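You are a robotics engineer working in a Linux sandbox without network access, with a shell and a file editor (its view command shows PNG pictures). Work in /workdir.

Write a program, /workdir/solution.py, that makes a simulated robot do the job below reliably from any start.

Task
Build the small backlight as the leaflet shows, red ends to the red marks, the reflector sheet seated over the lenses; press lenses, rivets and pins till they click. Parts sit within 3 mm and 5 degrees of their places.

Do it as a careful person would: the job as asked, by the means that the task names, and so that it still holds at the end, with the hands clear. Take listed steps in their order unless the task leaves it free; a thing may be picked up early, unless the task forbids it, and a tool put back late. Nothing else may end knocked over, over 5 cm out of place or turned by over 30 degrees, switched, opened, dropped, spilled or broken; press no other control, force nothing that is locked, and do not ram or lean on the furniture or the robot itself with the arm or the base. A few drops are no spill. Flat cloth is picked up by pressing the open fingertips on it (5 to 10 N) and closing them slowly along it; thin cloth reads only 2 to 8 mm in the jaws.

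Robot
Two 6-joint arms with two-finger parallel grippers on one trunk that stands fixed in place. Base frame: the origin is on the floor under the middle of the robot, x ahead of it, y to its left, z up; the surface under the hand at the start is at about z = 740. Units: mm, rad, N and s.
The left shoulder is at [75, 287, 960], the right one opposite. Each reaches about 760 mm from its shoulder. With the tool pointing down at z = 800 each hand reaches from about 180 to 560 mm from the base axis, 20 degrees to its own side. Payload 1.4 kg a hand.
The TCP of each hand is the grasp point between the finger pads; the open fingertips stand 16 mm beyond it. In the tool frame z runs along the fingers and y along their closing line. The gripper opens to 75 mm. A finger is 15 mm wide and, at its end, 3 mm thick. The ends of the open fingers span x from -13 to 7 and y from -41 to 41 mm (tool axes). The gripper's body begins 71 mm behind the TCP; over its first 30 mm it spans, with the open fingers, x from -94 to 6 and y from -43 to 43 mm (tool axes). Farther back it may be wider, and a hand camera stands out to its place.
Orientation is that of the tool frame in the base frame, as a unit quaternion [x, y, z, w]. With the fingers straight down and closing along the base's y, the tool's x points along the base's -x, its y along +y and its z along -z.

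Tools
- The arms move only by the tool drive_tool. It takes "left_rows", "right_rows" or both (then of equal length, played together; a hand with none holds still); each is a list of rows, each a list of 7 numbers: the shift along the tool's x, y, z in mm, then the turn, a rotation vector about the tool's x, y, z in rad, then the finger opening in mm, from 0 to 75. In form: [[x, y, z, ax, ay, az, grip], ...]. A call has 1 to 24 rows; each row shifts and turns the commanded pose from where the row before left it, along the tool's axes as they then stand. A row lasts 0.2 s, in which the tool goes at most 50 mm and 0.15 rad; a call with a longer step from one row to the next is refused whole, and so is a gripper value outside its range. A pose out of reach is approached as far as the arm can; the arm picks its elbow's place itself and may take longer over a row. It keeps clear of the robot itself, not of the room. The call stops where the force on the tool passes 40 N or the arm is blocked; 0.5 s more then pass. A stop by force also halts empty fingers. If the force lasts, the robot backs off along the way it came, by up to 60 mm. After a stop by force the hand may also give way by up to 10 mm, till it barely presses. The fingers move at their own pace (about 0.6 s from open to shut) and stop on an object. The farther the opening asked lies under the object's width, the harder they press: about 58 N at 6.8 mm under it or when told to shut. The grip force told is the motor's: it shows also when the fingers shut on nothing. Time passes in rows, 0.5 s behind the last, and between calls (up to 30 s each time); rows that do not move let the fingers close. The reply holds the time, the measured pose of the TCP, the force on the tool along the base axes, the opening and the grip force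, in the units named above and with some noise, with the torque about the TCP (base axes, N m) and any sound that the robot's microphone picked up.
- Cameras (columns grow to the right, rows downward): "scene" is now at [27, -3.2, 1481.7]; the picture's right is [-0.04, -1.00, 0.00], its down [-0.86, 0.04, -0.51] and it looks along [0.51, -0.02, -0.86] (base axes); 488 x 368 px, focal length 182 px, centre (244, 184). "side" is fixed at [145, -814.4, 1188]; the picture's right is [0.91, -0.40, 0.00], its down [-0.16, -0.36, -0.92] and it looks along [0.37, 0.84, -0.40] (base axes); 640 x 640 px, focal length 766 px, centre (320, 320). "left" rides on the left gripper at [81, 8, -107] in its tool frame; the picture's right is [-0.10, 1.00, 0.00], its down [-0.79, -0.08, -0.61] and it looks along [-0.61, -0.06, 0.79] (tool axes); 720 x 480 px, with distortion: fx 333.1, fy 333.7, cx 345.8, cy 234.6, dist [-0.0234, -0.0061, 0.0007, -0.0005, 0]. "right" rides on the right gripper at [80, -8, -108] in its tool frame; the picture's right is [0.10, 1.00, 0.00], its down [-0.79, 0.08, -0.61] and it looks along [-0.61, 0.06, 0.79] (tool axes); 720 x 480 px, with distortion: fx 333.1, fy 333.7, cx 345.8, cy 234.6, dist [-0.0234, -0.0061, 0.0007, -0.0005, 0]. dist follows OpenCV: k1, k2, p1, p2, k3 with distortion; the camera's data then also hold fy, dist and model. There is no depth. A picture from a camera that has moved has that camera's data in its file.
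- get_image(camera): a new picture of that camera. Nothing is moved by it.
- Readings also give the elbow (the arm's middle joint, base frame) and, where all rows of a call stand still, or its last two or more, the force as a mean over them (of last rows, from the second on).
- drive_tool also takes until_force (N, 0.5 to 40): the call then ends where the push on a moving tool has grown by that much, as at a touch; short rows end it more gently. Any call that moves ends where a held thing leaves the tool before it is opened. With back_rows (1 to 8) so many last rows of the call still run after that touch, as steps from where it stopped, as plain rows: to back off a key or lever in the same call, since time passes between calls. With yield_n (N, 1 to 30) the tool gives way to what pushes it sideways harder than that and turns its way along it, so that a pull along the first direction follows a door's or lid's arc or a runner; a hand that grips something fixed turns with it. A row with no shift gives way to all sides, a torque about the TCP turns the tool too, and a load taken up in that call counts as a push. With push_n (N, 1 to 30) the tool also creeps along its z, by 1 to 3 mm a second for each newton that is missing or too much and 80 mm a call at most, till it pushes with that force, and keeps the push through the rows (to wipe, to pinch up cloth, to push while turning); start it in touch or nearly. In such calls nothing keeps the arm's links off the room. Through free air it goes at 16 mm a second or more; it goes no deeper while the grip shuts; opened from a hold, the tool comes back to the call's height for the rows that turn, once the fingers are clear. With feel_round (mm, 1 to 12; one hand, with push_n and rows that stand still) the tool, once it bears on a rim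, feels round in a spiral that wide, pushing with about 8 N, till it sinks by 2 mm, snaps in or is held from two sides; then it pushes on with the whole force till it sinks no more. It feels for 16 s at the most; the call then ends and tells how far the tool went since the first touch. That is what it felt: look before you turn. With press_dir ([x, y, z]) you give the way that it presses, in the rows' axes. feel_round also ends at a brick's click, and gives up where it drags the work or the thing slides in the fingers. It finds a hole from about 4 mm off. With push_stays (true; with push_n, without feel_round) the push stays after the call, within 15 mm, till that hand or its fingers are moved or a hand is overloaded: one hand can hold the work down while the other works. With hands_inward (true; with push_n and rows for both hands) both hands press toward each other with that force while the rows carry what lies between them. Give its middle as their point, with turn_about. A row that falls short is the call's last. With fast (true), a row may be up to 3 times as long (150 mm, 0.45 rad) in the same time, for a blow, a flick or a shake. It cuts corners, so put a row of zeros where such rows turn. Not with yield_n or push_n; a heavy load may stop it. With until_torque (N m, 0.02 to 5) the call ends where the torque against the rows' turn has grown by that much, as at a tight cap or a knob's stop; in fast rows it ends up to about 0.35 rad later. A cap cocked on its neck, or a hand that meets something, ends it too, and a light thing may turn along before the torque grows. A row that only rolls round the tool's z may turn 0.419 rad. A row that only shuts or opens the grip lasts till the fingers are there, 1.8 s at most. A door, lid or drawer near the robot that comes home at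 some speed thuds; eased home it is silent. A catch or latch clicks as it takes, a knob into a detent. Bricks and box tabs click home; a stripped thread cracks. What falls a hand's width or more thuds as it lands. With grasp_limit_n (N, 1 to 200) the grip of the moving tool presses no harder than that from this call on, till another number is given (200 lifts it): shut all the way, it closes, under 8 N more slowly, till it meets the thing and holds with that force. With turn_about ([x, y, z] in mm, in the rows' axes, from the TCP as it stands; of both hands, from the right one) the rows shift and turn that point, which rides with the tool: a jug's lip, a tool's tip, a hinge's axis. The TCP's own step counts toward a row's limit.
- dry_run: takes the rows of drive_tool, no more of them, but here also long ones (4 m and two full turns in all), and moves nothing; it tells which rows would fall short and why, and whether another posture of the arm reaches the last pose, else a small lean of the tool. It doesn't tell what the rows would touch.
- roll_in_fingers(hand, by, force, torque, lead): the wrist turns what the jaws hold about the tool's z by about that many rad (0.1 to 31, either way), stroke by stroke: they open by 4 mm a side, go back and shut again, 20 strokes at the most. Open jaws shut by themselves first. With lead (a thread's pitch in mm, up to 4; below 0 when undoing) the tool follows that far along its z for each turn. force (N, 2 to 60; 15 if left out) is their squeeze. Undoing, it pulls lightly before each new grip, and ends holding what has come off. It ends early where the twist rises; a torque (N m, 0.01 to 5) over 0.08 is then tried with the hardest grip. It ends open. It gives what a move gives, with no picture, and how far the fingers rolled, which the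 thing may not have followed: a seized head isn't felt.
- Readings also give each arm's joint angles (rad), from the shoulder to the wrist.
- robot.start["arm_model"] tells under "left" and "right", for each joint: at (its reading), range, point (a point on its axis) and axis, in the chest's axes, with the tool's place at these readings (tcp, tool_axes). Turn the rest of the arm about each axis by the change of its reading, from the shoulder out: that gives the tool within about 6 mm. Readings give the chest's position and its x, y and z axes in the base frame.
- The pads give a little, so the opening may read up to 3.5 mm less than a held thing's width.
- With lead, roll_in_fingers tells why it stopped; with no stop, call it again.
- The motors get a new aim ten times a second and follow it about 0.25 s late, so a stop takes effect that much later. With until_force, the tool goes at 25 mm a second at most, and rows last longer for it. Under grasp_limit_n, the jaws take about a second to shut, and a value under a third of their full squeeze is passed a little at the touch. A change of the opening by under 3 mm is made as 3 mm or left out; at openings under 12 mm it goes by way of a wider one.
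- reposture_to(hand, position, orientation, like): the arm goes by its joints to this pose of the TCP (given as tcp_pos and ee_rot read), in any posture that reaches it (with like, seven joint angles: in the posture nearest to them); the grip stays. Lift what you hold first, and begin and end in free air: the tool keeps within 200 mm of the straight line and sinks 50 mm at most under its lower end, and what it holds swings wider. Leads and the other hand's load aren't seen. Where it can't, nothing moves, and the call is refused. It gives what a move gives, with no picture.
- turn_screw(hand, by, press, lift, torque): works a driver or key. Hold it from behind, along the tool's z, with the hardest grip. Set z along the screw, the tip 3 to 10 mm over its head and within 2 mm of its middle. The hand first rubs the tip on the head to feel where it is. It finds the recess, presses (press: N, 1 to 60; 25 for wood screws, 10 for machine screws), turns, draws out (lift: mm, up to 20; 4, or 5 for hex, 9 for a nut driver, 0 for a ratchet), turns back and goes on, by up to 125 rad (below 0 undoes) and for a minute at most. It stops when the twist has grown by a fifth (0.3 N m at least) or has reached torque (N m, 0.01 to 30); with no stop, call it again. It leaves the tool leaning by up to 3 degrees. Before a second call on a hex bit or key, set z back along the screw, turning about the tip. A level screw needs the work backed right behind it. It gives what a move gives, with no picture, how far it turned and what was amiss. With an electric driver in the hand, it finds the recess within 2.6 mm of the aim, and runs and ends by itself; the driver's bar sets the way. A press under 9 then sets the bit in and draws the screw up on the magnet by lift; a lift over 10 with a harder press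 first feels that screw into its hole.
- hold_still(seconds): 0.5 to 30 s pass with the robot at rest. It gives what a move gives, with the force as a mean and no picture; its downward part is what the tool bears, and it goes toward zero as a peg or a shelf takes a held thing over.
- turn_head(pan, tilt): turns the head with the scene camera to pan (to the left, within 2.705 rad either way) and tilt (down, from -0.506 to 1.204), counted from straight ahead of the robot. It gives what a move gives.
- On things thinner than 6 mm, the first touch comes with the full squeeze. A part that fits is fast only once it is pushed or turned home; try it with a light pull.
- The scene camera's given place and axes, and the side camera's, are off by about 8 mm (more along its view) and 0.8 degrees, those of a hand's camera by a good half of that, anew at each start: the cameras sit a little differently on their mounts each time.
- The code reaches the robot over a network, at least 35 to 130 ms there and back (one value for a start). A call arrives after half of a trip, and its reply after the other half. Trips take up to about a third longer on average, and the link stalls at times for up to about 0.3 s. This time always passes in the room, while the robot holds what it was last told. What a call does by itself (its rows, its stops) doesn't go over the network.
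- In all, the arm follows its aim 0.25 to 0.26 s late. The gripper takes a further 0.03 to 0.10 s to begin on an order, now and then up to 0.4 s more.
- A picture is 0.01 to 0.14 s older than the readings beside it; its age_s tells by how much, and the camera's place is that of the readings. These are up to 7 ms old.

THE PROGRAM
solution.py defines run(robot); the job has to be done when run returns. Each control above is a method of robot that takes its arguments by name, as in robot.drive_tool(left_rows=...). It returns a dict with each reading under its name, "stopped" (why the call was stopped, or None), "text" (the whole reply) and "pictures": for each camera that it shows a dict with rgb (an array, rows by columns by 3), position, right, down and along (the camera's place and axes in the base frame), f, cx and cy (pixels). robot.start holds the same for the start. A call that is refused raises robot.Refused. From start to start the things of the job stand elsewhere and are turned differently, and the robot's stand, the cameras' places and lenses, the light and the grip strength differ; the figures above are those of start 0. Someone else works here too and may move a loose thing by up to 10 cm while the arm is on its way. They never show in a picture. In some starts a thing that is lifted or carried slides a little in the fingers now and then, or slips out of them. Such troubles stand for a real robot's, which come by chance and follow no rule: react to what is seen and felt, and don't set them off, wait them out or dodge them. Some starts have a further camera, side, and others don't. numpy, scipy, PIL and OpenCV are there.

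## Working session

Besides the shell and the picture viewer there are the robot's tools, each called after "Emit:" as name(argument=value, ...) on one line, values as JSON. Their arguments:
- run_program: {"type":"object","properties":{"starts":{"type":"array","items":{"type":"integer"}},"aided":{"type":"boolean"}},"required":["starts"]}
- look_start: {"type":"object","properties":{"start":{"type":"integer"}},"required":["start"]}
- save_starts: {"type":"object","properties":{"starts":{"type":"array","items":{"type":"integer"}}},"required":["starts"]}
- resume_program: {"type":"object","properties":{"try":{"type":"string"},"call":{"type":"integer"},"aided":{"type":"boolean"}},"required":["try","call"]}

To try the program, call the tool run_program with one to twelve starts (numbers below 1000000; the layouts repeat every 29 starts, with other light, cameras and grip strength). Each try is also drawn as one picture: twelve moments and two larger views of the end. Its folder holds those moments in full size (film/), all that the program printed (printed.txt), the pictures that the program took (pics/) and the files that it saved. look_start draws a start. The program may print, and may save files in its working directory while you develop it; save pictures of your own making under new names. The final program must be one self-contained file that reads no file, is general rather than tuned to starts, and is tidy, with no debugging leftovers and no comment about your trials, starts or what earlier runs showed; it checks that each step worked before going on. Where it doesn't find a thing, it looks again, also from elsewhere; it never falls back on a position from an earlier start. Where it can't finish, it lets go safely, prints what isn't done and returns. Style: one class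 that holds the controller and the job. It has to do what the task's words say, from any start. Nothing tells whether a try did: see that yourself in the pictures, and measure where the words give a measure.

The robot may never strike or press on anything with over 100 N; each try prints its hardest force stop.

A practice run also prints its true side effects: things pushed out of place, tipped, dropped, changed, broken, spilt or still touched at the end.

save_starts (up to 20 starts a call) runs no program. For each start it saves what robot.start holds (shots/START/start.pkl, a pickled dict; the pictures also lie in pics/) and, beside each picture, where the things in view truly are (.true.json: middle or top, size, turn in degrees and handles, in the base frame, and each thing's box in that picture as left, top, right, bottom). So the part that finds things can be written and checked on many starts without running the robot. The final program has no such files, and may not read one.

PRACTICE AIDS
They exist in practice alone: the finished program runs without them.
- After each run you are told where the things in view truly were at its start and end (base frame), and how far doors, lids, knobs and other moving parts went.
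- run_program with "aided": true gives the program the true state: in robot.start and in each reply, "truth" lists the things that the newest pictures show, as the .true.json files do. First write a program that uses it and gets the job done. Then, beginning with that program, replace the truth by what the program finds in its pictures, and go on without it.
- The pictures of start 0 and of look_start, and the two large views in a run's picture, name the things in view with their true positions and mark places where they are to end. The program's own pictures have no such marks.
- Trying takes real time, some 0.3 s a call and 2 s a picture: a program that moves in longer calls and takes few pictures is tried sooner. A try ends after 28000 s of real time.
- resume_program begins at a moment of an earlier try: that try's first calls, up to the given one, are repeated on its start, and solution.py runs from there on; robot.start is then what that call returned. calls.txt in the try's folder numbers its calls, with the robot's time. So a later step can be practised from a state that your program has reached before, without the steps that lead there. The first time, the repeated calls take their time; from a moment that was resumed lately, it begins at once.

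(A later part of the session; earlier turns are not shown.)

```bash
cd /workdir && sed -n 12,50p src/60_job.py && cat src/40_motion.py src/45_plan.py
```

```text
        return self.look(hand)

    def reach_down(self, hand, part, tool, deeper):
        """Brings the open fingers round a part from above; askew of a pin, they open wider on one side for its spike."""
        arm, around = self.arms[hand], HANDLING[part.kind].around
        wider = 8 * (inverse(self.pose_of(part)) @ tool())[2, 1] * (part.kind == "pin")
        arm.grip = around + 2 * abs(wider)
        self.approach(hand, part, lambda: tool() @ shift(y=wider), 35)
        self.go(hand, self.lifted(hand, tool() @ shift(y=wider), 2.5))
        self.look(hand, part)
        self.go(hand, shift(z=-deeper) @ tool() @ shift(y=wider), (1, 1, 0.8 if self.is_upright(part) else 0.5), 10)
        if part.kind == "strip" or abs(wider) > 1:
            arm.grip = around
            self.move(hand, shift(z=-DEEPER * (part.kind == "strip")) @ tool())

    def reach_along(self, hand, part, tool):
        """Brings the open fingers round a part along their length: the sheet's wall, or a part at the end of the reach.

        There a part that topples is lost, so the hand goes by small steps and gives up if it can't get well round it.
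        """
        far = part.kind in PROFILES
        self.arms[hand].grip = HANDLING[part.kind].around
        self.approach(hand, part, lambda: tool() @ shift(z=-30), 15)
        for back in (20, 13, 6, 0)[:4 if far else 1]:
            self.go(hand, tool() @ shift(z=-back), (1, 1, 1), 4 if far else 1)
            self.look(hand, part)
        self.go(hand, tool(), (1, 1, 0.8), 10)
        miss = apply(inverse(tool()) @ self.tool_pose(hand), FINGERTIPS) - FINGERTIPS
        if far and length(miss) > 2.5:
            self.go(hand, tool() @ shift(z=-25))
            raise Setback(f"the fingers do not get round the {part.kind}")

    def pick(self, carry):
        """Takes up a part.

        A lens on its post has to be taken too low to be pressed on with that hold. A rivet at the end of
        the reach is kept even if it has tipped crosswise into the jaws.
        """
        hand, part = carry.hand, carry.part
    # ---------------------------------------------------------------- motion

    def drive(self, hand, poses, still=2, pace=48, **options):
        """Sends the commanded pose along `poses`, by at most `pace` mm a row."""
        arm = self.arms[hand]
        path = [arm.command]
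        for pose in poses:
            start, step = path[-1], inverse(path[-1]) @ pose
            settling = np.nan_to_num(np.ptp(self.elbow_error(hand, self.backward(hand, np.array([start, pose])))))
            count = int(max(length(step[:3, 3]) / pace, length(turn_of(step)) / 0.147, settling / ELBOW_SETTLING)) + 1
            path += [start @ part_of(step, k / count) for k in range(1, count + 1)]
        path += [path[-1]] * still
        for first in range(0, len(path) - 1, 24):
            part = path[first:first + 25]
            steps = [inverse(a) @ b for a, b in zip(part, part[1:])]
            rows = [[float(v) for v in (*step[:3, 3], *turn_of(step), arm.grip)] for step in steps]
            self.read(self.robot.drive_tool(**{hand + "_rows": rows}, **options))
            arm.command = part[-1]
            sounds = str(self.reading.get("heard"))
            if "snap" in sounds or "pop" in sounds:
                self.clicked = sounds.rfind("snap") > sounds.rfind("pop")
            if self.reading["stopped"] or "out of reach" in self.reading["text"]:
                arm.command, arm.lag = self.forward(hand, arm.joints), np.eye(4)
            if self.has_lost() and not arm.held and len(poses) < 2:
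                return self.drive(hand, poses, still, pace)
            if self.has_lost() or (self.reading["stopped"] and poses):
                raise Setback(self.reading["stopped"])

    def has_lost(self):
        return "left the tool" in str(self.reading["stopped"])

    def note_landing(self, hand):
        """The arm lands a little off its command. Most of that recurs in the next move, a little of it for good."""
        arm = self.arms[hand]
        miss = inverse(arm.command) @ self.forward(hand, arm.joints)
        arm.command, arm.lag = arm.command @ part_of(miss, 0.05), part_of(miss, 0.65)

    def set_grip(self, hand, opening, force=None):
        self.arms[hand].grip = float(opening)
        self.drive(hand, [], still=1, **({"grasp_limit_n": force} if force else {}))

    def sweep(self, hand, start, end):
        """Postures from one to another, a row apart; a large load is carried at half the speed."""
        held = self.arms[hand].held
        probe = [self.forward(hand, q) for q in np.linspace(start, end, 7)]
        rows = max(max(length(b[:3, 3] - a[:3, 3]) / 45, length(turn_of(inverse(a) @ b)) / 0.14)
                   for a, b in zip(probe, probe[1:]))
        return list(np.linspace(start, end, int(rows * (12 if held and held.kind in MARKS else 6)) + 2)[1:])

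    def evade(self, hand, joints, heights):
        """This posture, or the nearest higher or more folded one in which hand and load clear these heights."""
        arm = self.arms[hand]
        balls, pose = self.hand_balls(hand, arm.grip), self.tool_pose(hand, joints)
        if arm.held:
            load = apply(self.local_pose(arm.held), self.body(arm.held.kind))
            balls = np.vstack([balls, np.pad(load, ((0, 0), (0, 1)))])
        if self.clearance(heights, pose, balls) > 0:
            return joints
        about = shift(*pose[:3, 3]) @ turn(z=joints[0])
        poses = about @ [shift(-back, 0, up) @ turn(y=-lean * DEG) for up, back, lean in EVASIONS] @ inverse(about) @ pose
        postures = self.joints_for(hand, poses)
        costs = EVASIONS @ [1, 1.5, 4] - 50 * np.minimum(self.clearance(heights, poses, balls), 0) + 0 * postures[:, 0]
        return joints if np.isnan(costs).all() else postures[np.nanargmin(costs)]

    def travel(self, hand, joints):
        """Goes to a posture, over the low things and round the tall ones."""
        heights = self.height_map() + 8
        start, end = self.arms[hand].joints, self.evade(hand, joints, ndimage.maximum_filter(heights, 9))
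        heights = np.maximum(ndimage.maximum_filter(heights, 31), TABLE + CRUISE)
        way = [self.evade(hand, q, heights) for q in [start] + self.sweep(hand, start, end)[:-1]]
        self.drive(hand, [self.forward(hand, q) for q in way + [end] if q is not start])
        self.note_landing(hand)

    def posture_for(self, hand, pose):
        """The joint readings for a pose; at the very end of its reach the arm may stay 2 mm short."""
        inward = (SHOULDER[hand] - pose[:3, 3])[:2]
        for short in range(3):
            joints = self.joints_for(hand, shift(*short * inward / length(inward)) @ pose)
            if not np.isnan(joints).any():
                return joints
        raise Setback(f"out of the {hand} arm's reach")

    def move(self, hand, pose, still=2, push=0):
        """Commands the tool straight to a pose nearby, and the joints so far beyond it as to press down with `push`."""
        joints = self.posture_for(hand, pose)
        levers = slopes(lambda q: apply(self.tool_pose(hand, q), FINGERTIPS), joints)[1][2]
        command = self.forward(hand, joints - push * levers / JOINT_STIFFNESS) @ inverse(self.arms[hand].lag)
        self.drive(hand, [command], still, 14)

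    def go(self, hand, pose, tolerance=(0.5, 0.5, 0.5), tries=1):
        """Moves through free air, and again as long as the fingertips land too far from their place."""
        for attempt in range(tries):
            miss = apply(self.tool_pose(hand), FINGERTIPS) - apply(pose, FINGERTIPS)
            if length(miss / tolerance) < 0.85 + 0.15 * attempt:
                break
            self.move(hand, pose)
            self.note_landing(hand)

    def lifted(self, hand, tool, most, least=0):
        """A tool pose raised as far as the arm allows; open fingers keep to their plane, to clear what is between them."""
        closing = tool[:3, 1] * (self.arms[hand].grip > 20)
        way = (UP - closing * closing[2]) / max(1 - closing[2] ** 2, 0.5)
        poses = np.array([shift(*height * way) for height in np.linspace(most, least, 8)]) @ tool
        return poses[np.argmin(np.isnan(self.joints_for(hand, poses)[:, 0]))]

    def rise(self, hand, by):
        """Lifts a hand straight up or, at the end of the arm's range, from the shoulder."""
        pose = self.lifted(hand, self.tool_pose(hand), by, by / 3)
        if np.isnan(self.joints_for(hand, pose)).any():
            joints = self.arms[hand].joints + by / 450 * np.array([0, -1, 0, 1, 0, 0])
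            self.drive(hand, [self.forward(hand, np.clip(joints, JOINT_LOW + 0.02, JOINT_HIGH - 0.02))], pace=14)
        else:
            self.go(hand, pose)

    def hover(self, hand, tool, above):
        """Travels to above a tool pose, high enough for the camera to look down on the spot."""
        camera = (tool @ self.arms[hand].mount)[2, 3] - apply(tool, FINGERTIPS)[2]
        height = max(above, min(95 - camera, 65 * length(tool[:2, 1]) ** 2))
        self.make_room_for(hand)
        self.travel(hand, self.posture_for(hand, self.lifted(hand, tool, height, above)))

    def take_posture(self, hand, outward, reach, height, lean):
        """Goes to a pose that is given from the shoulder, with angles in degrees."""
        heading = outward * DEG * np.sign(SHOULDER[hand][1])
        place = SHOULDER[hand][:2] + reach * np.array([np.cos(heading), np.sin(heading)])
        joints = self.backward(hand, shift(*place, height) @ pointing_down(heading, lean * DEG))
        if np.abs(joints - self.arms[hand].joints).max() > 0.1:
            self.travel(hand, joints)

    def make_room_for(self, hand):
        for other in HANDS:
            if other != hand:
                self.take_posture(other, *PARKED)

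    def aim_at(self, point, distance, hands=HANDS, twist=0, lean=0):
        """Brings a hand's camera to where it sees a point past fingers and rims; tells which hand."""
        walls = ndimage.maximum_filter(self.height_map(without=self.all_of(*PROFILES)), 7)
        heights, offers = np.maximum(ndimage.maximum_filter(walls, 9) + 15, TABLE + CRUISE), []
        foot = np.r_[point[:2], self.on_map(walls, point) + 6]
        ways = np.array(list(itertools.product(range(-105, 106, 15), range(-20, 51, 5), (16, 26), (0, 40, 80))))
        for hand in hands:
            arm = self.arms[hand]
            heading = np.arctan2(*(point - SHOULDER[hand])[1::-1])
            tools = np.array([shift(*point) @ pointing_down(heading + a * DEG, b * DEG)
                              @ shift(*-apply(arm.mount @ turn(x=above * DEG), (distance + farther) * UP))
                              for a, b, above, farther in ways])
            sights = (tools @ arm.mount)[:, None, :3, 3] - foot
            rays = foot + sights / length(sights)[..., None] * np.arange(2, 90, 3)[:, None]
            hidden = np.maximum(self.on_map(walls, rays) - rays[..., 2], 0).max(1)
            costs = (self.efforts(hand, tools, arm.grip, heights) + 2 * hidden
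                     + length((ways - [twist, lean, 16, 0]) / [25, 12, 10, 30]) ** 2)
            offers.append((costs.min(), hand, tools[costs.argmin()]))
        cost, hand, tool = min(offers)
        if np.isinf(cost):
            if distance > 400:
                raise Setback("no hand can look there")
            return self.aim_at(point, distance + 100, hands, twist, lean)
        self.make_room_for(hand)
        self.travel(hand, self.joints_for(hand, tool))
        return hand

    # -------------------------------------------------------------- planning

    def body(self, kind):
        """Points on the surface of a thing, in its own axes."""
        if kind in PROFILES:
            return np.array([(r * np.cos(a), r * np.sin(a), z) for r, z in PROFILES[kind] for a in np.arange(8) * 45 * DEG])
        grid = np.array(list(itertools.product(np.linspace(-1, 1, 13), np.linspace(-1, 1, 7)))) * HALF_SIZE[kind]
        top = self.relief(kind, *grid.T)
        return np.vstack([np.c_[grid, top], np.c_[grid, top - top.min()]])

    @staticmethod
    def relief(kind, x, y):
        """The height of a large thing's top, in its own axes."""
        wall = np.maximum(np.abs(x) - 141, np.abs(y) - 66) * 0.82
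        if kind == "board":
            bars = (np.abs(np.abs(x) - 85) < 7) & (y > 11)
            posts = np.any([np.hypot(x - a, y - b) < 8 for a, b, _ in LENS_POSTS], 0)
            holes = np.any([np.hypot(x - a, y - b) < 4 for a, b in MARKS[kind][:, :2]], 0)
            return BOARD_TOP + 10 * bars + 9 * posts - holes
        return {"pan": np.clip(PAN_FLOOR + wall, PAN_FLOOR + 3 * (np.abs(np.abs(y) - 32) > 20), PAN_RIM),
                "sheet": np.clip(wall, 0, 27), "strip": np.full(x.shape, 3.0)}[kind]

    def height_map(self, without=()):
        heights = self.fixtures.copy()
        for thing in self.things:
            if thing.hand or any(thing is other for other in without):
                continue
            pose = self.pose_of(thing)
            reach = int((30 if thing.kind in PROFILES else 220) / MAP_CELL)
            middle = np.clip((pose[:2, 3] - MAP_CORNER) // MAP_CELL, reach, np.array(MAP_SHAPE) - reach).astype(int)
            window = tuple(slice(m - reach, m + reach) for m in middle)
            cells = MAP_CELLS[window]
            if thing.kind in PROFILES:
                slant = length(pose[:2, 2])
                axis = apply(pose, PROFILES[thing.kind][:, 1:] * UP)
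                top = np.max([(length(cells - point[:2]) < radius + 2.5 + 3 * slant) * (point[2] + radius * slant)
                              for point, radius in zip(axis, PROFILES[thing.kind][:, 0])], 0)
            else:
                local = (cells - pose[:2, 3]) @ pose[:2, :2]
                top = (np.all(np.abs(local) < np.add(HALF_SIZE[thing.kind], 2), -1)
                       * (pose[2, 3] + self.relief(thing.kind, local[..., 0], local[..., 1])))
            heights[window] = np.maximum(heights[window], top)
        return heights

    @staticmethod
    def on_map(grid, points):
        cells = np.clip((points[..., :2] - MAP_CORNER) / MAP_CELL, 0, np.array(MAP_SHAPE) - 1).astype(int)
        return grid[cells[..., 0], cells[..., 1]]

    def hand_balls(self, hand, opening):
        finger = FINGER_BALLS + [0, opening / 2, 0, 0]
        camera = np.c_[apply(self.arms[hand].mount, CAMERA_BALLS[:, :3]), CAMERA_BALLS[:, 3]]
        return np.vstack([finger, finger * [1, -1, 1, 1], HAND_BALLS, camera])

    def clearance(self, heights, poses, balls):
        points = apply(poses, balls[:, :3])
        return (points[..., 2] - balls[:, 3] - self.on_map(heights, points)).min(-1)

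    @staticmethod
    def side_grasp(lean, low, ahead=None):
        """The tool round a part that stands on its origin, the fingers' lowest corner at height `low`."""
        corner = np.array([5.0 if lean >= 0 else -6.1, 0, 16])
        if ahead is None:
            ahead = -corner[0] * max(1 - abs(lean) / (45 if lean >= 0 else 30), -0.3)
        return shift(ahead, 0, low) @ pointing_down(0, lean * DEG) @ shift(*-corner)

    @staticmethod
    def centred_grasp(height, lean, roll=0):
        """The tool with the pads' ends well round the point at this height on a part's axis."""
        return shift(z=height) @ turn(x=roll * DEG) @ pointing_down(0, lean * DEG) @ shift(-0.5, 0, -12.3)

    def grasps(self, part):
        """Ways to hold a part: the tool in the part's axes, a price, and whether the part can be fitted so."""
        low = HANDLING[part.kind].low
        if part.kind == "strip":
            ways = [(shift(x, y) @ turn(z=heading) @ self.side_grasp(lean, low + abs(y) / 3),
                     (lean / 40) ** 2 + abs(x) / 50 + 3 * abs(y), True) for x in (-60, -15, 15, 60) for y in (0, -4, 4)
                    for heading in (0, np.pi) for lean in range(-25, 51, 5)]
        elif part.kind == "sheet":
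            walls = [shift(x, -99, 27) @ turn(z=np.pi / 2) for x in (-80, -40, 0, 40, 80)] + [shift(-174, 0, 27)]
            ways = [(wall @ pointing_down(0, 50.6 * DEG) @ turn(z=side * np.pi / 2) @ shift(z=SHEET_BITE)
                     @ turn(y=swing * DEG) @ shift(z=-16), (swing / 30) ** 2 + length(wall[:2, 3]) / 40, True)
                    for wall in walls for side in (-1, 1) for swing in range(-30, 46, 15)]
        else:
            ways = [(self.side_grasp(lean, low), ((lean - 8) / 30) ** 2 + 0.04 * max(lean - 40, 0) ** 2, True)
                    for lean in range(-28, 57, 4)]
        if part.kind in STEMMED and self.is_upright(part):
            height, corner = (SPIKE, -3.3) if part.kind == "pin" else (MIDDLE[part.kind], -4.2)
            ways += [(shift(z=height) @ turn(x=sign * roll * DEG) @ self.side_grasp(lean, corner, 3.2), 9 + (roll / 12) ** 2, False)
                     for lean in range(46, 65, 2) for roll in (15, 22, 28, 33, 38, 43) for sign in (-1, 1)]
        elif part.kind in STEMMED:
            ways += [(self.side_grasp(lean, 10, ahead=-2.5 * np.sign(lean) * (lean < 0)), 3, True)
                     for lean in (-42, -40, -38, -36, 54, 56, 58, 60)]
            ways += [(self.centred_grasp(MIDDLE[part.kind], side + lean), 2, False)
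                     for side in (90, 180, 270) for lean in (-49, 49, *range(-52, 53, 13))]
            askew = ((13.5, 14, 5), (13.5, 27, 7), (13.5, 45, 16), (9, 90, 14))[:4 if part.kind == "rivet" else 2]
            ways += [(self.centred_grasp(height, side + lean, sign * roll), price, False) for height, roll, price in askew
                     for side in (90, 270) for lean in (40, 44, 48, 52) for sign in (-1, 1)]
        if self.is_inverted(part):
            underside = shift(z=PROFILES[part.kind][-1, 1]) @ turn(y=np.pi)
            ways += [(underside @ self.side_grasp(lean, 2, -1.5 * np.sign(lean)), 2, False) for lean in range(-33, 55, 3)]
        if part.hand:
            ways.append((inverse(self.local_pose(part)), 0, not part.badly_held))
        poses, prices, final = map(np.array, zip(*ways))
        variety = np.random.default_rng(self.failures + part.index[0]).uniform(0, min(2 * self.failures, 9), len(prices))
        return Record(poses=poses, prices=prices + variety, final=final)

    def is_upright(self, part):
        return self.pose_of(part)[2, 2] > 0.9

    def is_inverted(self, part):
        return self.pose_of(part)[2, 2] < -0.9

    @staticmethod
    def symmetries(kind):
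        count = {"strip": 1, "sheet": 2}.get(kind, 36)
        return np.array([turn(z=2 * np.pi * k / count) for k in range(count)])

    def efforts(self, hand, tools, opening, heights, slack=0):
        """How awkward each of these tool poses is; infinite if out of reach or in collision.

        A hand that is rolled to the side comes in along its fingers, and needs room behind it.
        """
        joints = self.joints_for(hand, tools)
        able = ~np.isnan(joints[..., 0] + self.joints_for(hand, shift(z=40) @ tools)[..., 0])
        joints, slack = joints[able], np.broadcast_to(slack, able.shape)[able]
        balls = self.hand_balls(hand, opening)
        tools, bulk = tools[able], balls[balls[:, 3] >= 2]
        room, rolled = self.clearance(heights, tools, bulk), np.abs(tools[:, 2, 1]) > 0.1
        for back in (10, 20):
            room[rolled] = np.minimum(room[rolled], self.clearance(heights, tools[rolled] @ shift(z=-back), bulk))
        sight = np.linspace([*self.arms[hand].mount[:3, 3], 2], [*FINGERTIPS, 9], 25)[:-6]
        tight = self.joint_room(hand, joints) - [0, 0, 0.06, 0, 0, 0] * (joints < 0)
        effort = (np.sum(np.exp(-tight / [0.1, 0.1, 0.2, 0.1, 0.1, 0.1]), 1) * 6 + 4 * np.exp(-np.abs(room) / 4)
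                  + 0.3 * joints[:, 5] ** 2 + 5 * (self.clearance(heights, tools, sight) < 0))
        graze = 3 * slack + 4 * np.abs(tools[:, 2, 1])
        clear = ((self.clearance(heights, tools, balls) > -graze) & (room > -slack)
                 & (tight.min(1) > 0.03 * (1 - slack)))
        efforts = np.full(able.shape, np.inf)
        efforts[able] = np.where(clear, effort, np.inf)
        return efforts

    @staticmethod
    def stop_at(pose, parent=None, price=0.0, above=3.0, drop=0.0, seat=None, tipped=0):
        """A pose on a part's way, and how far above it the part is lined up and let go.

        A part that is let go while `tipped` settles into the pose of the stop listed that many places earlier.
        """
        return Record(pose=pose, parent=parent, price=price, above=above, drop=drop, seat=seat, tipped=tipped)

    def stop_at_seat(self, kind, seat):
        parent, pose = self.pan, shift(*seat)
        if kind == "lens":
            parent = next(strip for strip in self.all_of("strip") if strip.seat and strip.seat[1] == seat[1])
            pose = shift(*np.subtract(seat, parent.seat))
        return self.stop_at(pose, parent, 0, HANDLING[kind].above, HANDLING[kind].drop, seat)

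    def rate(self, stop, part, grasps, heights, slack):
        """Adds to a stop, for each hand and grasp, the best turn of the part about its axis and the cost."""
        turns, way = self.symmetries(part.kind), HANDLING[part.kind]
        stop.place = self.pose_of(stop.parent) @ stop.pose
        lift = stop.drop if part.hand or part.kind != "strip" else 0
        tools = shift(z=lift) @ stop.place @ turns[:, None] @ grasps.poses
        efforts = np.array([self.efforts(hand, tools, way.loose if stop.seat else way.around, heights, slack)
                            for hand in HANDS])
        if part.kind == "sheet":
            efforts[np.isnan([self.joints_for(hand, tools @ shift(z=-40))[..., 0] for hand in HANDS])] = np.inf
        stop.turns, stop.costs = turns[efforts.argmin(1)], efforts.min(1) + (grasps.prices + stop.price) / 2
        if stop.seat:
            stop.costs[:, ~grasps.final] = np.inf
        return stop

    def plan(self, part, seat, relays=True, slack=0):
        """The next carry that brings a part to a seat, if need be by way of resting places."""
        heights, grasps = self.height_map(without=[part]), self.grasps(part)
        slack = np.r_[[slack] * (len(grasps.poses) - 1), 1 if part.hand else slack]
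        stops = [self.stop_at(self.pose_of(part)), self.stop_at_seat(part.kind, seat)]
        here, *stops = (self.rate(stop, part, grasps, heights, slack) for stop in stops)
        if part.hand:
            here.costs[:], here.turns[:] = np.inf, np.eye(4)
            here.costs[HANDS.index(part.hand), -1] = 0
        if relays and (here.costs + stops[0].costs).min() > RELAY_COST + 3:
            stops += [self.rate(stop, part, grasps, heights, slack) for stop in self.resting_places(part, heights)]
        costs = np.array([stop.costs + length((stop.place - stops[0].place)[:2, 3]) / 400 for stop in stops])
        onward = np.where(np.arange(len(stops)) == 0, 0, DEAD_END if part.hand else np.inf)[:, None, None]
        for _ in range(4):
            relayed = (costs + (costs + onward).min(0)).min((1, 2), keepdims=True) + RELAY_COST
            onward = np.minimum(onward, relayed[[k - stop.tipped for k, stop in enumerate(stops)]])
        total = here.costs + costs + onward
        stop, hand, grasp = np.unravel_index(total.argmin(), total.shape)
        return Record(part=part, cost=total.min(), hand=HANDS[hand], stop=stops[stop], final=grasps.final[grasp],
                      grasp=here.turns[hand, grasp] @ grasps.poses[grasp],
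                      end=stops[stop].pose @ stops[stop].turns[hand, grasp] @ inverse(here.turns[hand, grasp]))

    def next_carry(self, part, seat):
        """Plans with full clearances, and where that leaves no way, with tighter ones."""
        for slack, most in ((0, DEAD_END), (0.5, DEAD_END), (1, np.inf)):
            carry = self.plan(part, seat, slack=slack)
            if carry.cost < most:
                return carry
        raise Setback(f"no hand can bring a {part.kind} to its place")

    def footprint(self, thing, margin=0):
        pose = self.pose_of(thing)
        return np.all(np.abs((MAP_CELLS - pose[:2, 3]) @ pose[:2, :2]) < np.add(HALF_SIZE[thing.kind], margin), -1)

    @staticmethod
    def spread_out(usable, apart):
        """Usable points of the map within easy reach, at least so far apart."""
        points, chosen = MAP_CELLS[usable & (MAP_REACH > 220) & (MAP_REACH < 600)], []
        while len(points):
            chosen.append(points[length(points - [330, 0]).argmin()])
            points = points[length(points - chosen[-1]) > apart]
        return chosen

    def resting_places(self, part, heights):
        """The stops at which a part can be put down for a while."""
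        if part.kind in MARKS:
            poses = []
            for heading in np.arange(0, 180, 30) * DEG:
                offsets = np.moveaxis(np.mgrid[-110:111, -110:111], 0, -1) * MAP_CELL @ turn(z=heading)[:2, :2]
                shape = np.all(np.abs(offsets) < np.add(HALF_SIZE[part.kind], 12), -1).astype(np.float32)
                blocked = cv2.filter2D((~self.table | (heights > TABLE)).astype(np.float32), -1, shape)
                poses += [shift(*point, TABLE) @ turn(z=heading + flip) for point in self.spread_out(blocked < 0.5, 80)[:5]
                          for flip in (0, np.pi)[:3 - len(self.symmetries(part.kind))]]
            return [self.stop_at(pose, above=6, drop=2.5) for pose in poses]
        (board,), (sheet,) = self.all_of("board"), self.all_of("sheet")
        ground = ndimage.minimum_filter(self.table, 31) & ~self.footprint(self.pan, 45) & ~self.footprint(sheet)
        level = ndimage.maximum_filter(heights, 27) - ndimage.minimum_filter(heights, 11) < 0.5
        prices = (3 if self.is_upright(part) and not part.badly_held else 8) + 3 * ~ndimage.minimum_filter(self.table, 61)
        stops = [self.stop_at(shift(*point, self.on_map(heights, point)), price=self.on_map(prices, point))
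                 for point in self.spread_out(ground & level, 70)[:25]]
        if part.kind == "lens":
            snug = [self.stop_at(shift(x, 0, PAN_RAILS), self.pan) for x in LED_STEPS]
        else:
            snug = [self.stop_at(shift(*hole), board, above=12, drop=1.5) for hole in BOARD_HOLES]
        stops += [stop for stop in snug if self.is_vacant(apply(self.pose_of(stop.parent), stop.pose[:3, 3]), part)]
        if self.is_upright(part) and (part.kind == "lens" or not part.hand):
            return stops
        roomy = ground & (ndimage.maximum_filter(heights, 41) < TABLE + 0.5)
        stops += [self.stop_at(shift(*point, TABLE) @ self.lying(part.kind, heading, 90 + 8 * tipped),
                               price=3 + 3 * tipped ** 2, tipped=tipped)
                  for point in self.spread_out(roomy, 130)[:5] for heading in range(0, 360, 45)
                  for tipped in range(3 if self.is_inverted(part) else 1)]
        return stops + [self.stop_at(shift(z=16) @ stop.pose, price=80) for stop in stops[-12:] if part.hand]
```

```bash
cd /workdir && cat src/55_look.py src/35_parts.py
```

```text
    # --------------------------------------------------------------- looking

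    def track(self, view, thing, least=3):
        return self.track_outline(view, thing) if thing.kind in PROFILES else self.track_marks(view, thing, least)

    def is_landmark(self, view, thing):
        if thing.hand or (thing.seat and thing.kind in PROFILES) or not thing.examined:
            return False
        if thing.kind in MARKS:
            return True
        pixels = self.project(view, apply(self.pose_of(thing), self.body(thing.kind)))
        return self.sample(view.free, pixels).min() > 0.9 and np.ptp(pixels[:, 0]) > 15

    def look(self, hand, wanted=None, least=3):
        """Takes a picture and learns from the known things in it; notes on each whether it was seen."""
        view = self.photo(hand)
        for thing in self.things:
            thing.seen = thing is not wanted and self.is_landmark(view, thing) and self.track(view, thing)
        if wanted:
            wanted.seen = self.track(view, wanted, least)
            wanted.seen |= any(sheet.seen and sheet.parent is wanted for sheet in self.all_of("sheet"))
        if wanted and not wanted.seen:
            state, covariance = self.state, self.covariance.copy()
            self.loosen(wanted, 3 * ON_THE_LEVEL)
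            wanted.seen = self.track(view, wanted, max(least, 4))
            wanted.seen &= wanted.kind in MARKS or length((self.state - state)[wanted.index[:2]]) < 8
            if not wanted.seen:
                self.state, self.covariance = state, covariance
                self.place_camera(view)
        return view

    def calibrate_camera(self, hand):
        view = optics_of(self.robot.start["pictures"][hand])
        view.hand, view.opening = hand, self.arms[hand].width
        for outward in (-30, 0, -15, None):
            if self.calibrate_mount([view]):
                return
            if outward is None:
                raise Setback(f"the {hand} camera does not see its fingers")
            self.make_room_for(hand)
            self.take_posture(hand, outward, 330, 900, -10)
            view = self.photo(hand)

    def inspect(self, thing, hands=HANDS):
        """Makes sure of a thing by a look from above; tells whether that worked."""
        least = 4 if thing.seat else {"pan": 6, "board": 7, "sheet": 12}.get(thing.kind, 5)
        middle = MARKS[thing.kind][:, :3].mean(0) if thing.kind in MARKS else MIDDLE[thing.kind] * UP
        for distance, twist, lean in VIEWPOINTS:
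            hand = self.aim_at(apply(self.pose_of(thing), middle), distance, hands, twist, lean)
            view = self.look(hand, thing, least - (thing.examined or twist < 0))
            if thing.seen and thing.kind == "strip" and self.shows_reversed(view, thing):
                thing.rest = thing.rest @ turn(z=np.pi)
            if thing.seen:
                break
        thing.examined = thing.seen
        return thing.seen

    def find_large(self, thing, view):
        """Finds a large thing anew, beginning with this overview; a strip is also looked for where it was lost."""
        last = self.pose_of(thing)
        nearby = [shift(*last[:2, 3], TABLE) @ turn(z=np.arctan2(last[1, 0], last[0, 0]))] * (thing.kind == "strip")
        for pan in (0.5, -0.2, None):
            others = [self.pose_of(other) for other in self.all_of(thing.kind) if other is not thing]
            covered = thing is self.pan and any(sheet.seat for sheet in self.all_of("sheet"))
            for pose in self.locate(view, "sheet" if covered else thing.kind) + nearby:
                if all(length((pose - other)[:2, 3]) > 20 for other in others):
                    mirrored = covered and pose[:3, 0] @ self.pose_of(thing)[:3, 0] < 0
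                    self.lay_down(thing, pose @ turn(z=np.pi * mirrored))
                    if self.inspect(thing):
                        return pose
            if pan is None:
                raise Setback(f"the {thing.kind} is not to be found")
            self.read(self.robot.turn_head(pan=pan, tilt=1.0))
            view = self.overview()

    def lay_down(self, thing, pose):
        """Notes that a large thing lies about there, on whatever is under it."""
        above = [other for other in self.things if other.kind in PROFILES or any(k is thing for k in self.chain(other))]
        points = apply(pose, self.body(thing.kind) * [0.8, 0.6, 1])
        ground = self.on_map(self.height_map(without=above) - self.fixtures, points) + TABLE - points[:, 2]
        height = max(ground.max(), 0) * (thing.kind in HANDLING)
        self.put(thing, shift(z=0.7 * height) @ pose, np.array([20, 20, 0, 0, 0, 7]) + 0.6 * height * ANY_WAY)
        thing.examined, thing.seat = False, None

    def learn_arm(self, hand):
        """Looks at the nearest large things in several postures, which shows the filter the arm's errors."""
        things = sorted(self.all_of(*TRAYS),
                        key=lambda thing: length(self.pose_of(thing)[:3, 3] - SHOULDER[hand]))
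        for k, distance, twist, lean in ((0, 200, 50, 0), (0, 220, -50, 0), (0, 180, 0, 35), (1, 220, 0, 25)):
            self.aim_at(self.pose_of(things[k])[:3, 3], distance, [hand], twist, lean)
            self.look(hand)

    def lacking(self):
        return [kind for kind in PROFILES if len(self.all_of(kind)) < len(SEATS[kind])]

    def is_vacant(self, point, but=None):
        return all(length((apply(self.pose_of(part), MIDDLE[part.kind] * UP) - point)[:2]) > 12
                   for part in self.all_of(*PROFILES) if part is not but)

    def sightings(self, views, around, within):
        """What looks like round parts that aren't known yet, in the first of these views and at or near a point.

        Only a part that was dropped lies in the pan or on the sheet, and it takes two views to tell it there.
        """
        view, materials = views[0], self.materials(views[0])
        ground = self.height_map(without=self.all_of(*PROFILES)) - self.fixtures + TABLE
        thorough = self.setbacks and len(views) > 1
        allowed = 1 - self.cover(view, [t for t in self.things if t.kind not in (MARKS if thorough else ["board"])], 1)
        spots = [(pixel, PROFILES) for pixel in [*self.blobs(view, allowed), *[self.project(view, around)] * (len(views) > 1)]]
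        if thorough and "lens" in self.lacking():
            spots += [(pixel, ["lens"]) for pixel in self.lens_spots(view, around, within)]
        for pixel, kinds in spots:
            point, kinds = self.point_at(view, pixel, TABLE + 12)[0], [kind for kind in self.lacking() if kind in kinds]
            sight = view.camera[:3, 3] - point
            if kinds and length((point - around)[:2]) < within and sight[2] > 0.22 * length(sight):
                for level in self.levels_under(view, pixel, ground):
                    found = self.best_posture(views, pixel, level, kinds, materials)
                    if found.merit > 0.5 and self.is_vacant(found.middle):
                        yield found

    def examine(self, point):
        """Looks at a spot from two sides and takes note of the round parts there."""
        side = (-1) ** self.failures
        hand = self.aim_at(point, 210, twist=-45 * side, lean=10)
        views = [self.look(hand), self.look(self.aim_at(point, 210, [hand], twist=60 * side, lean=30))]
        within = 115 if self.setbacks else 80
        offers = [*self.sightings(views, point, within), *self.sightings(views[::-1], point, within)]
        for found in sorted(offers, key=lambda found: -found.merit):
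            if found.merit < 0.58 or found.kind not in self.lacking() or not self.is_vacant(found.middle):
                continue
            part = self.add_thing(found.kind, found.pose, 3 * ON_THE_LEVEL)
            for view in views:
                self.turn_to(view)
                part.examined |= self.track_outline(view, part)
            if not part.examined:
                self.forget(part)

    def follow_hints(self, points, kinds, examined):
        """Examines those points that are new, as long as parts of these kinds are lacking."""
        for point in points:
            known = [self.pose_of(part)[:3, 3] for part in self.all_of(*PROFILES) if not part.parent]
            if set(kinds) & set(self.lacking()) and all(length((point - spot)[:2]) > 18 for spot in examined + known):
                self.examine(point)
                examined.append(point)

    def search(self, kinds):
        """Looks over the table till all parts of these kinds are known: from the head, then from ever closer."""
        hints = list(self.specks(self.overview()))
        if self.setbacks:
            hints += [apply(self.pose_of(tray), (x, 0, 6)) for tray in self.all_of(*TRAYS) for x in (-95, 0, 95)]
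            hints = sorted(hints + [np.r_[self.last_loss, TABLE + 12]], key=lambda hint: length(hint[:2] - self.last_loss))
        self.follow_hints(hints, kinds, [])
        trays = self.all_of("pan", "sheet")
        inside = np.any([self.footprint(tray, 12) for tray in trays], 0)
        wanted = ndimage.minimum_filter(self.table & (self.fixtures == TABLE), 25) & (MAP_REACH < 740) & ~inside
        for distance, twist in ((380, 0), (280, 30 * (-1) ** self.failures)):
            unseen, examined = wanted, []
            while unseen.any() and set(kinds) & set(self.lacking()):
                gain = ndimage.uniform_filter(unseen * 1.0, 120) * unseen / (100 + length(MAP_CELLS - self.last_loss))
                point = np.r_[MAP_CELLS.reshape(-1, 2)[gain.argmax()], TABLE]
                view = self.look(self.aim_at(point, distance, twist=twist, lean=10))
                free, covered = (self.top_view(view, image, TABLE + 8) > 0.5 for image in (view.free, self.cover(view, trays, 1)))
                shown = ndimage.minimum_filter(free, 15) & ~covered
                away = length(MAP_CELLS - point[:2])
                unseen = ndimage.binary_opening(unseen & ~(shown & (away < 0.7 * distance)) & (away > 60), iterations=3)
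                hints = sorted(self.sightings([view], point, 350), key=lambda hint: -hint.merit)
                self.follow_hints([hint.middle for hint in hints], kinds, examined)

    def survey(self):
        """Finds all things of the job."""
        for hand in HANDS:
            self.calibrate_camera(hand)
            self.arms[hand].grip = 20.0
        view = self.overview()
        for kind in TRAYS:
            self.add_thing(kind, (self.locate(view, kind) + [np.eye(4)])[0], ANY_WAY)
        self.pan, sheet, board = self.things
        self.map_fixtures(view)
        rough = self.find_large(self.pan, view)
        self.head_error = shift(*(self.pose_of(self.pan) - rough)[:2, 3])
        view.camera = self.head_error @ view.camera
        self.find_large(sheet, view)
        self.learn_arm("left")
        self.find_large(board, view)
        self.map_fixtures(view)
        for kind, places in (("strip", STRIP_RESTS), ("lens", LENS_POSTS)):
            for place in places:
                self.add_thing(kind, shift(*place), 0.3 * ON_THE_LEVEL, board).examined = True
        self.learn_arm("right")
        self.search(list(PROFILES))

    # ------------------------------------------------- seeing the round parts

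    def outline(self, view, kind, pose):
        """Points along a round part's outline in this view (in its axes), and its outward normals there."""
        angles = np.arange(28) * 2 * np.pi / 28
        rings = np.array([np.c_[r * np.cos(angles), r * np.sin(angles), z + 0 * angles] for r, z in PROFILES[kind]])
        pixels = self.project(view, apply(pose, rings))
        pieces = []
        for k in range(len(rings) - 1):
            solid, flat = np.vstack(rings[k:k + 2]), np.vstack(pixels[k:k + 2])
            hull = cv2.convexHull(flat.astype(np.float32), returnPoints=False)[:, 0]
            hull = np.r_[hull, hull[0]]
            sides = np.diff(flat[hull], axis=0)
            normals = sides[:, ::-1] * [1, -1] / np.maximum(length(sides), 1e-6)[:, None]
            way = np.r_[0, np.cumsum(length(sides))]
            stops = np.arange(0.5, way[-1], max(1.0, np.ptp(pixels, axis=(0, 1)).sum() / 45))
            pieces.append(Record(points=np.array([np.interp(stops, way, c) for c in solid[hull].T]).T,
                                 normals=normals[np.searchsorted(way, stops) - 1],
                                 walls=normals, limits=(normals * flat[hull[:-1]]).sum(1)))
        points = np.vstack([piece.points for piece in pieces])
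        flat = self.project(view, apply(pose, points))
        shown = np.all([(flat @ piece.walls.T - piece.limits).max(1) > -0.15 for piece in pieces], 0)
        shown &= ~np.any(np.tril((length(flat[:, None] - flat) < 0.7) & shown, -1), 1)
        return points[shown], np.vstack([piece.normals for piece in pieces])[shown]

    @staticmethod
    def edge_tensor(view, kind):
        """For each pixel, how clear an edge it lies on, as a vector at twice the edge's angle."""
        if kind not in view.edges:
            shade = cv2.GaussianBlur(np.log(view.rgb + 25), (0, 0), 0.9)
            shade = np.dstack([shade, np.diff(shade) * np.float32([3, SHOWING[kind].tint])])
            across, down = (cv2.Sobel(shade, -1, *order, scale=1 / 8) for order in ((1, 0), (0, 1)))
            tensor = np.dstack([(across * across - down * down).sum(2), 2 * (across * down).sum(2)])
            size = length(tensor) + 1e-9
            view.edges[kind] = tensor * (view.free * np.tanh(np.sqrt(size) / SHOWING[kind].edge) / size)[..., None]
        return view.edges[kind]

    def search_outline(self, view, kind, pose, reach):
        """The shift in the picture (up to `reach` pixels) at which the outline fits best, and how well (0 to 1)."""
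        points, normals = self.outline(view, kind, pose)
        pixels = self.project(view, apply(pose, points))
        span = np.arange(-int(reach), int(reach) + 1)
        shifts = np.stack(np.meshgrid(span, span), -1).reshape(-1, 2)
        doubled = np.c_[normals[:, 0] ** 2 - normals[:, 1] ** 2, 2 * normals.prod(1)]
        moved = shifts[:, None] + pixels
        shown = np.maximum(self.sample(view.free, moved).sum(1), 0.7 * len(points))
        merit = (self.sample(self.edge_tensor(view, kind), moved) * doubled).sum((1, 2)) / shown
        return shifts[merit.argmax()], merit.max()

    def fit_outline(self, view, kind, pose, reach):
        """The points of an outline that lie on edges near its expected place, and their share of it."""
        points, normals = self.outline(view, kind, pose)
        aside, merit = self.search_outline(view, kind, pose, reach)
        pixels = self.project(view, apply(pose, points)) + aside
        shade = np.dstack([np.sqrt(view.rgb + 4), 2 * SHOWING[kind].tint * np.diff(np.log(view.rgb[..., 1:] + 60))])
        for tolerance in (1.0, 0.5):
            offsets, steps = self.steps_across(shade, pixels, normals, 2)
            gaps, strength = self.nearest_peaks(offsets, length(steps))
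            found = pixels + gaps[:, None] * normals
            shown = np.minimum(self.sample(view.free, pixels + normals), self.sample(view.free, pixels - normals)) > 0.9
            weights = shown * np.minimum(strength / 0.5, 1) ** 2 / (1 + (gaps / tolerance) ** 2)
            swirl = (pixels - pixels.mean(0))[:, ::-1] * [0.04, -0.04]
            rows = np.c_[normals, (normals * swirl).sum(1), np.ones(len(normals))]
            step = np.linalg.solve(rows.T * weights @ rows + np.diag([0.1, 0.1, 0.3, 2]), rows.T * weights @ gaps)
            pixels = pixels + step[:2] + step[2] * swirl
        fitting = shown & (strength > 0.15) & (np.abs(gaps - rows @ step) < 0.8)
        return Record(points=points[fitting], pixels=found[fitting], normals=normals[fitting], merit=merit,
                      share=fitting.sum() / max(shown.sum(), 0.4 * len(shown)))

    def slants(self, view, thing):
        """The poses of a round part as it may be turned about the line of sight."""
        pose, index = self.pose_of(thing), thing.index[3:]
        sight = (self.local_pose(thing) @ inverse(pose))[:3, :3] @ (pose - view.camera)[:3, 3]
        sight /= length(sight)
        way = self.covariance[np.ix_(index, index)] @ sight
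        count = int(60 * np.sqrt(abs(way @ sight))) if thing.hand or not self.is_upright(thing) else 0
        for angle in np.arange(-count, count + 1) * 0.045:
            state = self.state.copy()
            state[index] += angle * way / (way @ sight + 1e-12)
            yield self.pose_of(thing, state)

    def track_outline(self, view, thing):
        """Looks for a round part where it is expected and learns from it; tells whether it is there."""
        reach = np.clip(4 * np.sqrt(np.diag(self.forecast(view, thing, [MIDDLE[thing.kind] * UP])[1]).max()), 5, 30)
        pose = max(self.slants(view, thing), key=lambda pose: self.search_outline(view, thing.kind, pose, reach)[1])
        fit = self.fit_outline(view, thing.kind, pose, reach)
        there = fit.share > 0.5 and fit.share * fit.merit > SHOWING[thing.kind].fit
        if there:
            self.absorb(view, thing, fit.points, fit.pixels, 0.2 * np.sqrt(len(fit.points)), fit.normals)
        return there
```

```bash
cd /workdir && cat dv.sh sm.sh && cat tmp/t_full.py && cat devlib.py | head -120 && ls runs | tail -30
```

```text
#!/bin/bash
# dv.sh run [from to]: condensed log
if [ -n "$2" ]; then awk -v a=$2 -v b=$3 '{n=substr($1,2)+0} n>=a&&n<=b' runs/$1/dev.txt | sed 's/  */ /g' | cut -c1-${4:-170}; else
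grep -E "EXC|HEARD [^s]|STOPPED|Trace|Error|real| \+ [rp]i|forget|give_up" runs/$1/dev.txt | sed 's/  */ /g' | cut -c1-170; fi
#!/bin/bash
# sm.sh RUN [pattern]: key events
grep -a "${2:-pick\|deliver\|load\|grip (0\|EXC\|HEARD\|STOP\|let_go\|+ pin\|search\|real}" runs/$1/dev.txt | tr -s ' ' | cut -c1-${3:-120}
_run=run
def run(robot):
    global MOST_FAILURES
    MOST_FAILURES=4
    r=Spy(robot); trace(r,NAMES)
    f=BacklightBuilder.fit_one
    def fit_one(b,kind):
        try: f(b,kind)
        except Setback as e:
            if 'to be found' in str(e): raise KeyboardInterrupt
            raise
    BacklightBuilder.fit_one=fit_one
    try: _run(r)
    except KeyboardInterrupt: print('dev stop')
    except Exception: r.say(traceback.format_exc()); print(traceback.format_exc())
    r.save()
import zlib, pickle, time, traceback, copy
np.set_printoptions(precision=2,suppress=True,linewidth=200)
class Spy:
    limit=3600
    def __init__(s,robot):
        s.r=robot; s.start=robot.start; s.Refused=robot.Refused; s.log=[('start',None,robot.start,None)]; s.b=None; s.f=open('dev.txt','w'); s.t0=time.time(); s.t=0; s.depth=0; s.truth=robot.start.get('truth')
        s.stream=open('log.pkl','wb'); pickle.dump(s.log[0],s.stream)
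    def say(s,*a): print(f'[{len(s.log)-1} {s.t:.0f}s]'+' '*s.depth,*a,file=s.f,flush=True)
    def __getattr__(s,name):
        def call(**k):
            if time.time()-s.t0>s.limit: raise KeyboardInterrupt
            o=getattr(s.r,name)(**k)
            st=None
            if name=='get_image' and s.b is not None: st=zlib.compress(pickle.dumps({a:v for a,v in s.b.__dict__.items() if a not in('robot','views','reading') and not callable(v)}),1)
            oo=dict(o); oo['pictures']={c:{**p,'rgb':cv2.imencode('.png',p['rgb'],[cv2.IMWRITE_PNG_COMPRESSION,1])[1]} for c,p in o.get('pictures',{}).items()}
            s.t=o.get('time_s',s.t)
            if name=='get_image': s.truth=o.get('truth')
            if o.get('heard'): s.say('HEARD',o['heard'])
            if o.get('stopped'): s.say('STOPPED',o['stopped'])
            s.log.append(None); pickle.dump((name,k,oo,st),s.stream); s.stream.flush(); return o
        return call
    def save(s):
        s.say('real',round(time.time()-s.t0),'cpu',round(time.process_time()))
def load_log(run):
    f=open(f'/workdir/runs/{run}/log.pkl','rb'); L=[]
    try:
        while 1: L.append(pickle.load(f))
    except Exception: pass
    return L[0] if isinstance(L[0],list) else L
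def upgrade(b):
    for a in b.arms.values():
        if len(a.index)==28: a.index=np.r_[a.index,b.add_states([1e-9])]
def restore(r,run,i):
    L=load_log(run)
    while L[i][3] is None: i-=1
    b=r.b=BacklightBuilder.__new__(BacklightBuilder); b.__dict__.update(pickle.loads(zlib.decompress(L[i][3]))); b.robot=r; upgrade(b); b.read(r.hold_still(seconds=.5))
    for h in HANDS: b.arms[h].command=b.forward(h,b.arms[h].joints); b.arms[h].lag=np.eye(4)
    return b
def brief(b,a):
    if isinstance(a,Record):
        if hasattr(a,'rest'): P=b.pose_of(a); return f'{a.kind}#{a.index[0]//6}{P[:3,3].round(1)}y{np.degrees(np.arctan2(P[1,0],P[0,0])):.0f}t{np.degrees(np.arccos(min(1,P[2,2]))):.0f}'
        if hasattr(a,'grasp'): return f'{a.hand} {brief(b,a.part)} cost{a.cost:.1f} lean{np.degrees(np.arccos(-a.grasp[2,2])):.0f} -> {a.stop.seat or a.end[:3,3].round()}'
        return 'rec'
    if isinstance(a,np.ndarray): return str(a[:3,3].round(1) if a.shape==(4,4) else a.round(1))
    return '' if callable(a) else str(a)
def trace(r,names):
    for n in names:
        def mk(n,f):
            def g(b,*a,**k):
                r.b=b; r.say(n,*[brief(b,x) for x in a]); r.depth+=1
                try: return f(b,*a,**k)
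                except Exception as e:
                    if not hasattr(e,'told'): e.told=1; r.say('EXC',repr(e))
                    raise
                finally: r.depth-=1
            return g
        if hasattr(BacklightBuilder,n): setattr(BacklightBuilder,n,mk(n,getattr(BacklightBuilder,n)))
    B=BacklightBuilder
    def wrapm(n,after,before=lambda *a,**k:None):
        f=getattr(B,n)
        def g(b,*a,**k):
            c=before(b,*a,**k); o=f(b,*a,**k); after(b,o,c,*a,**k); return o
        setattr(B,n,g)
    wrapm('add_thing',lambda b,o,c,*a,**k:r.say('+',brief(b,o)))
    seen=[]
    wrapm('absorb',lambda b,o,c,v,t,p,*a,**k:seen.append(f'{t.kind}#{t.index[0]//6}:{len(p)}/{np.median(o):.2f}/d{length((inverse(b.tool_pose(v.hand))@b.pose_of(t)-c)[:3,3]):.1f}'),lambda b,v,t,*a,**k:inverse(b.tool_pose(v.hand))@b.pose_of(t))
    def looked(b,o,c,hand,wanted=None,*a,**k): r.say('look',hand,wanted and (wanted.kind,bool(wanted.seen)) or '',*seen); seen.clear()
    wrapm('look',looked)
    def loaded(b,o,c,v,**k): h=b.arms[v.hand]; r.say('load w',h.width,b.state[h.held.index]*[1,1,1,57,57,57],*seen); seen.clear()
    wrapm('check_load',loaded)
    def moved(b,o,c,hand,pose,*a,**k): r.say('  mv',apply(pose,FINGERTIPS).round(1),'miss',(apply(b.tool_pose(hand),FINGERTIPS)-apply(pose,FINGERTIPS)).round(1),'F',b.arms[hand].force,'w',b.arms[hand].width)
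    wrapm('move',moved)
    wrapm('set_grip',lambda b,o,c,hand,*a,**k:r.say('  grip',a,b.arms[hand].width,apply(b.tool_pose(hand),FINGERTIPS).round(1)))
NAMES='survey calibrate_camera inspect find_large learn_arm search examine pick deliver press_home let_go check_seat withdraw take_stock fit_one forget give_up count_seated'.split()
045_start280
045_start281
045_start285
046_start290
046_start292
046_start294
046_start297
046_start303
046_start308
046_start311
046_start312
046_start315
046_start316
046_start317
046_start318
047_start315
048_start292
049_start311
050_start319
050_start321
050_start324
050_start326
050_start328
050_start330
050_start332
050_start333
050_start335
050_start340
050_start344
050_start345
```

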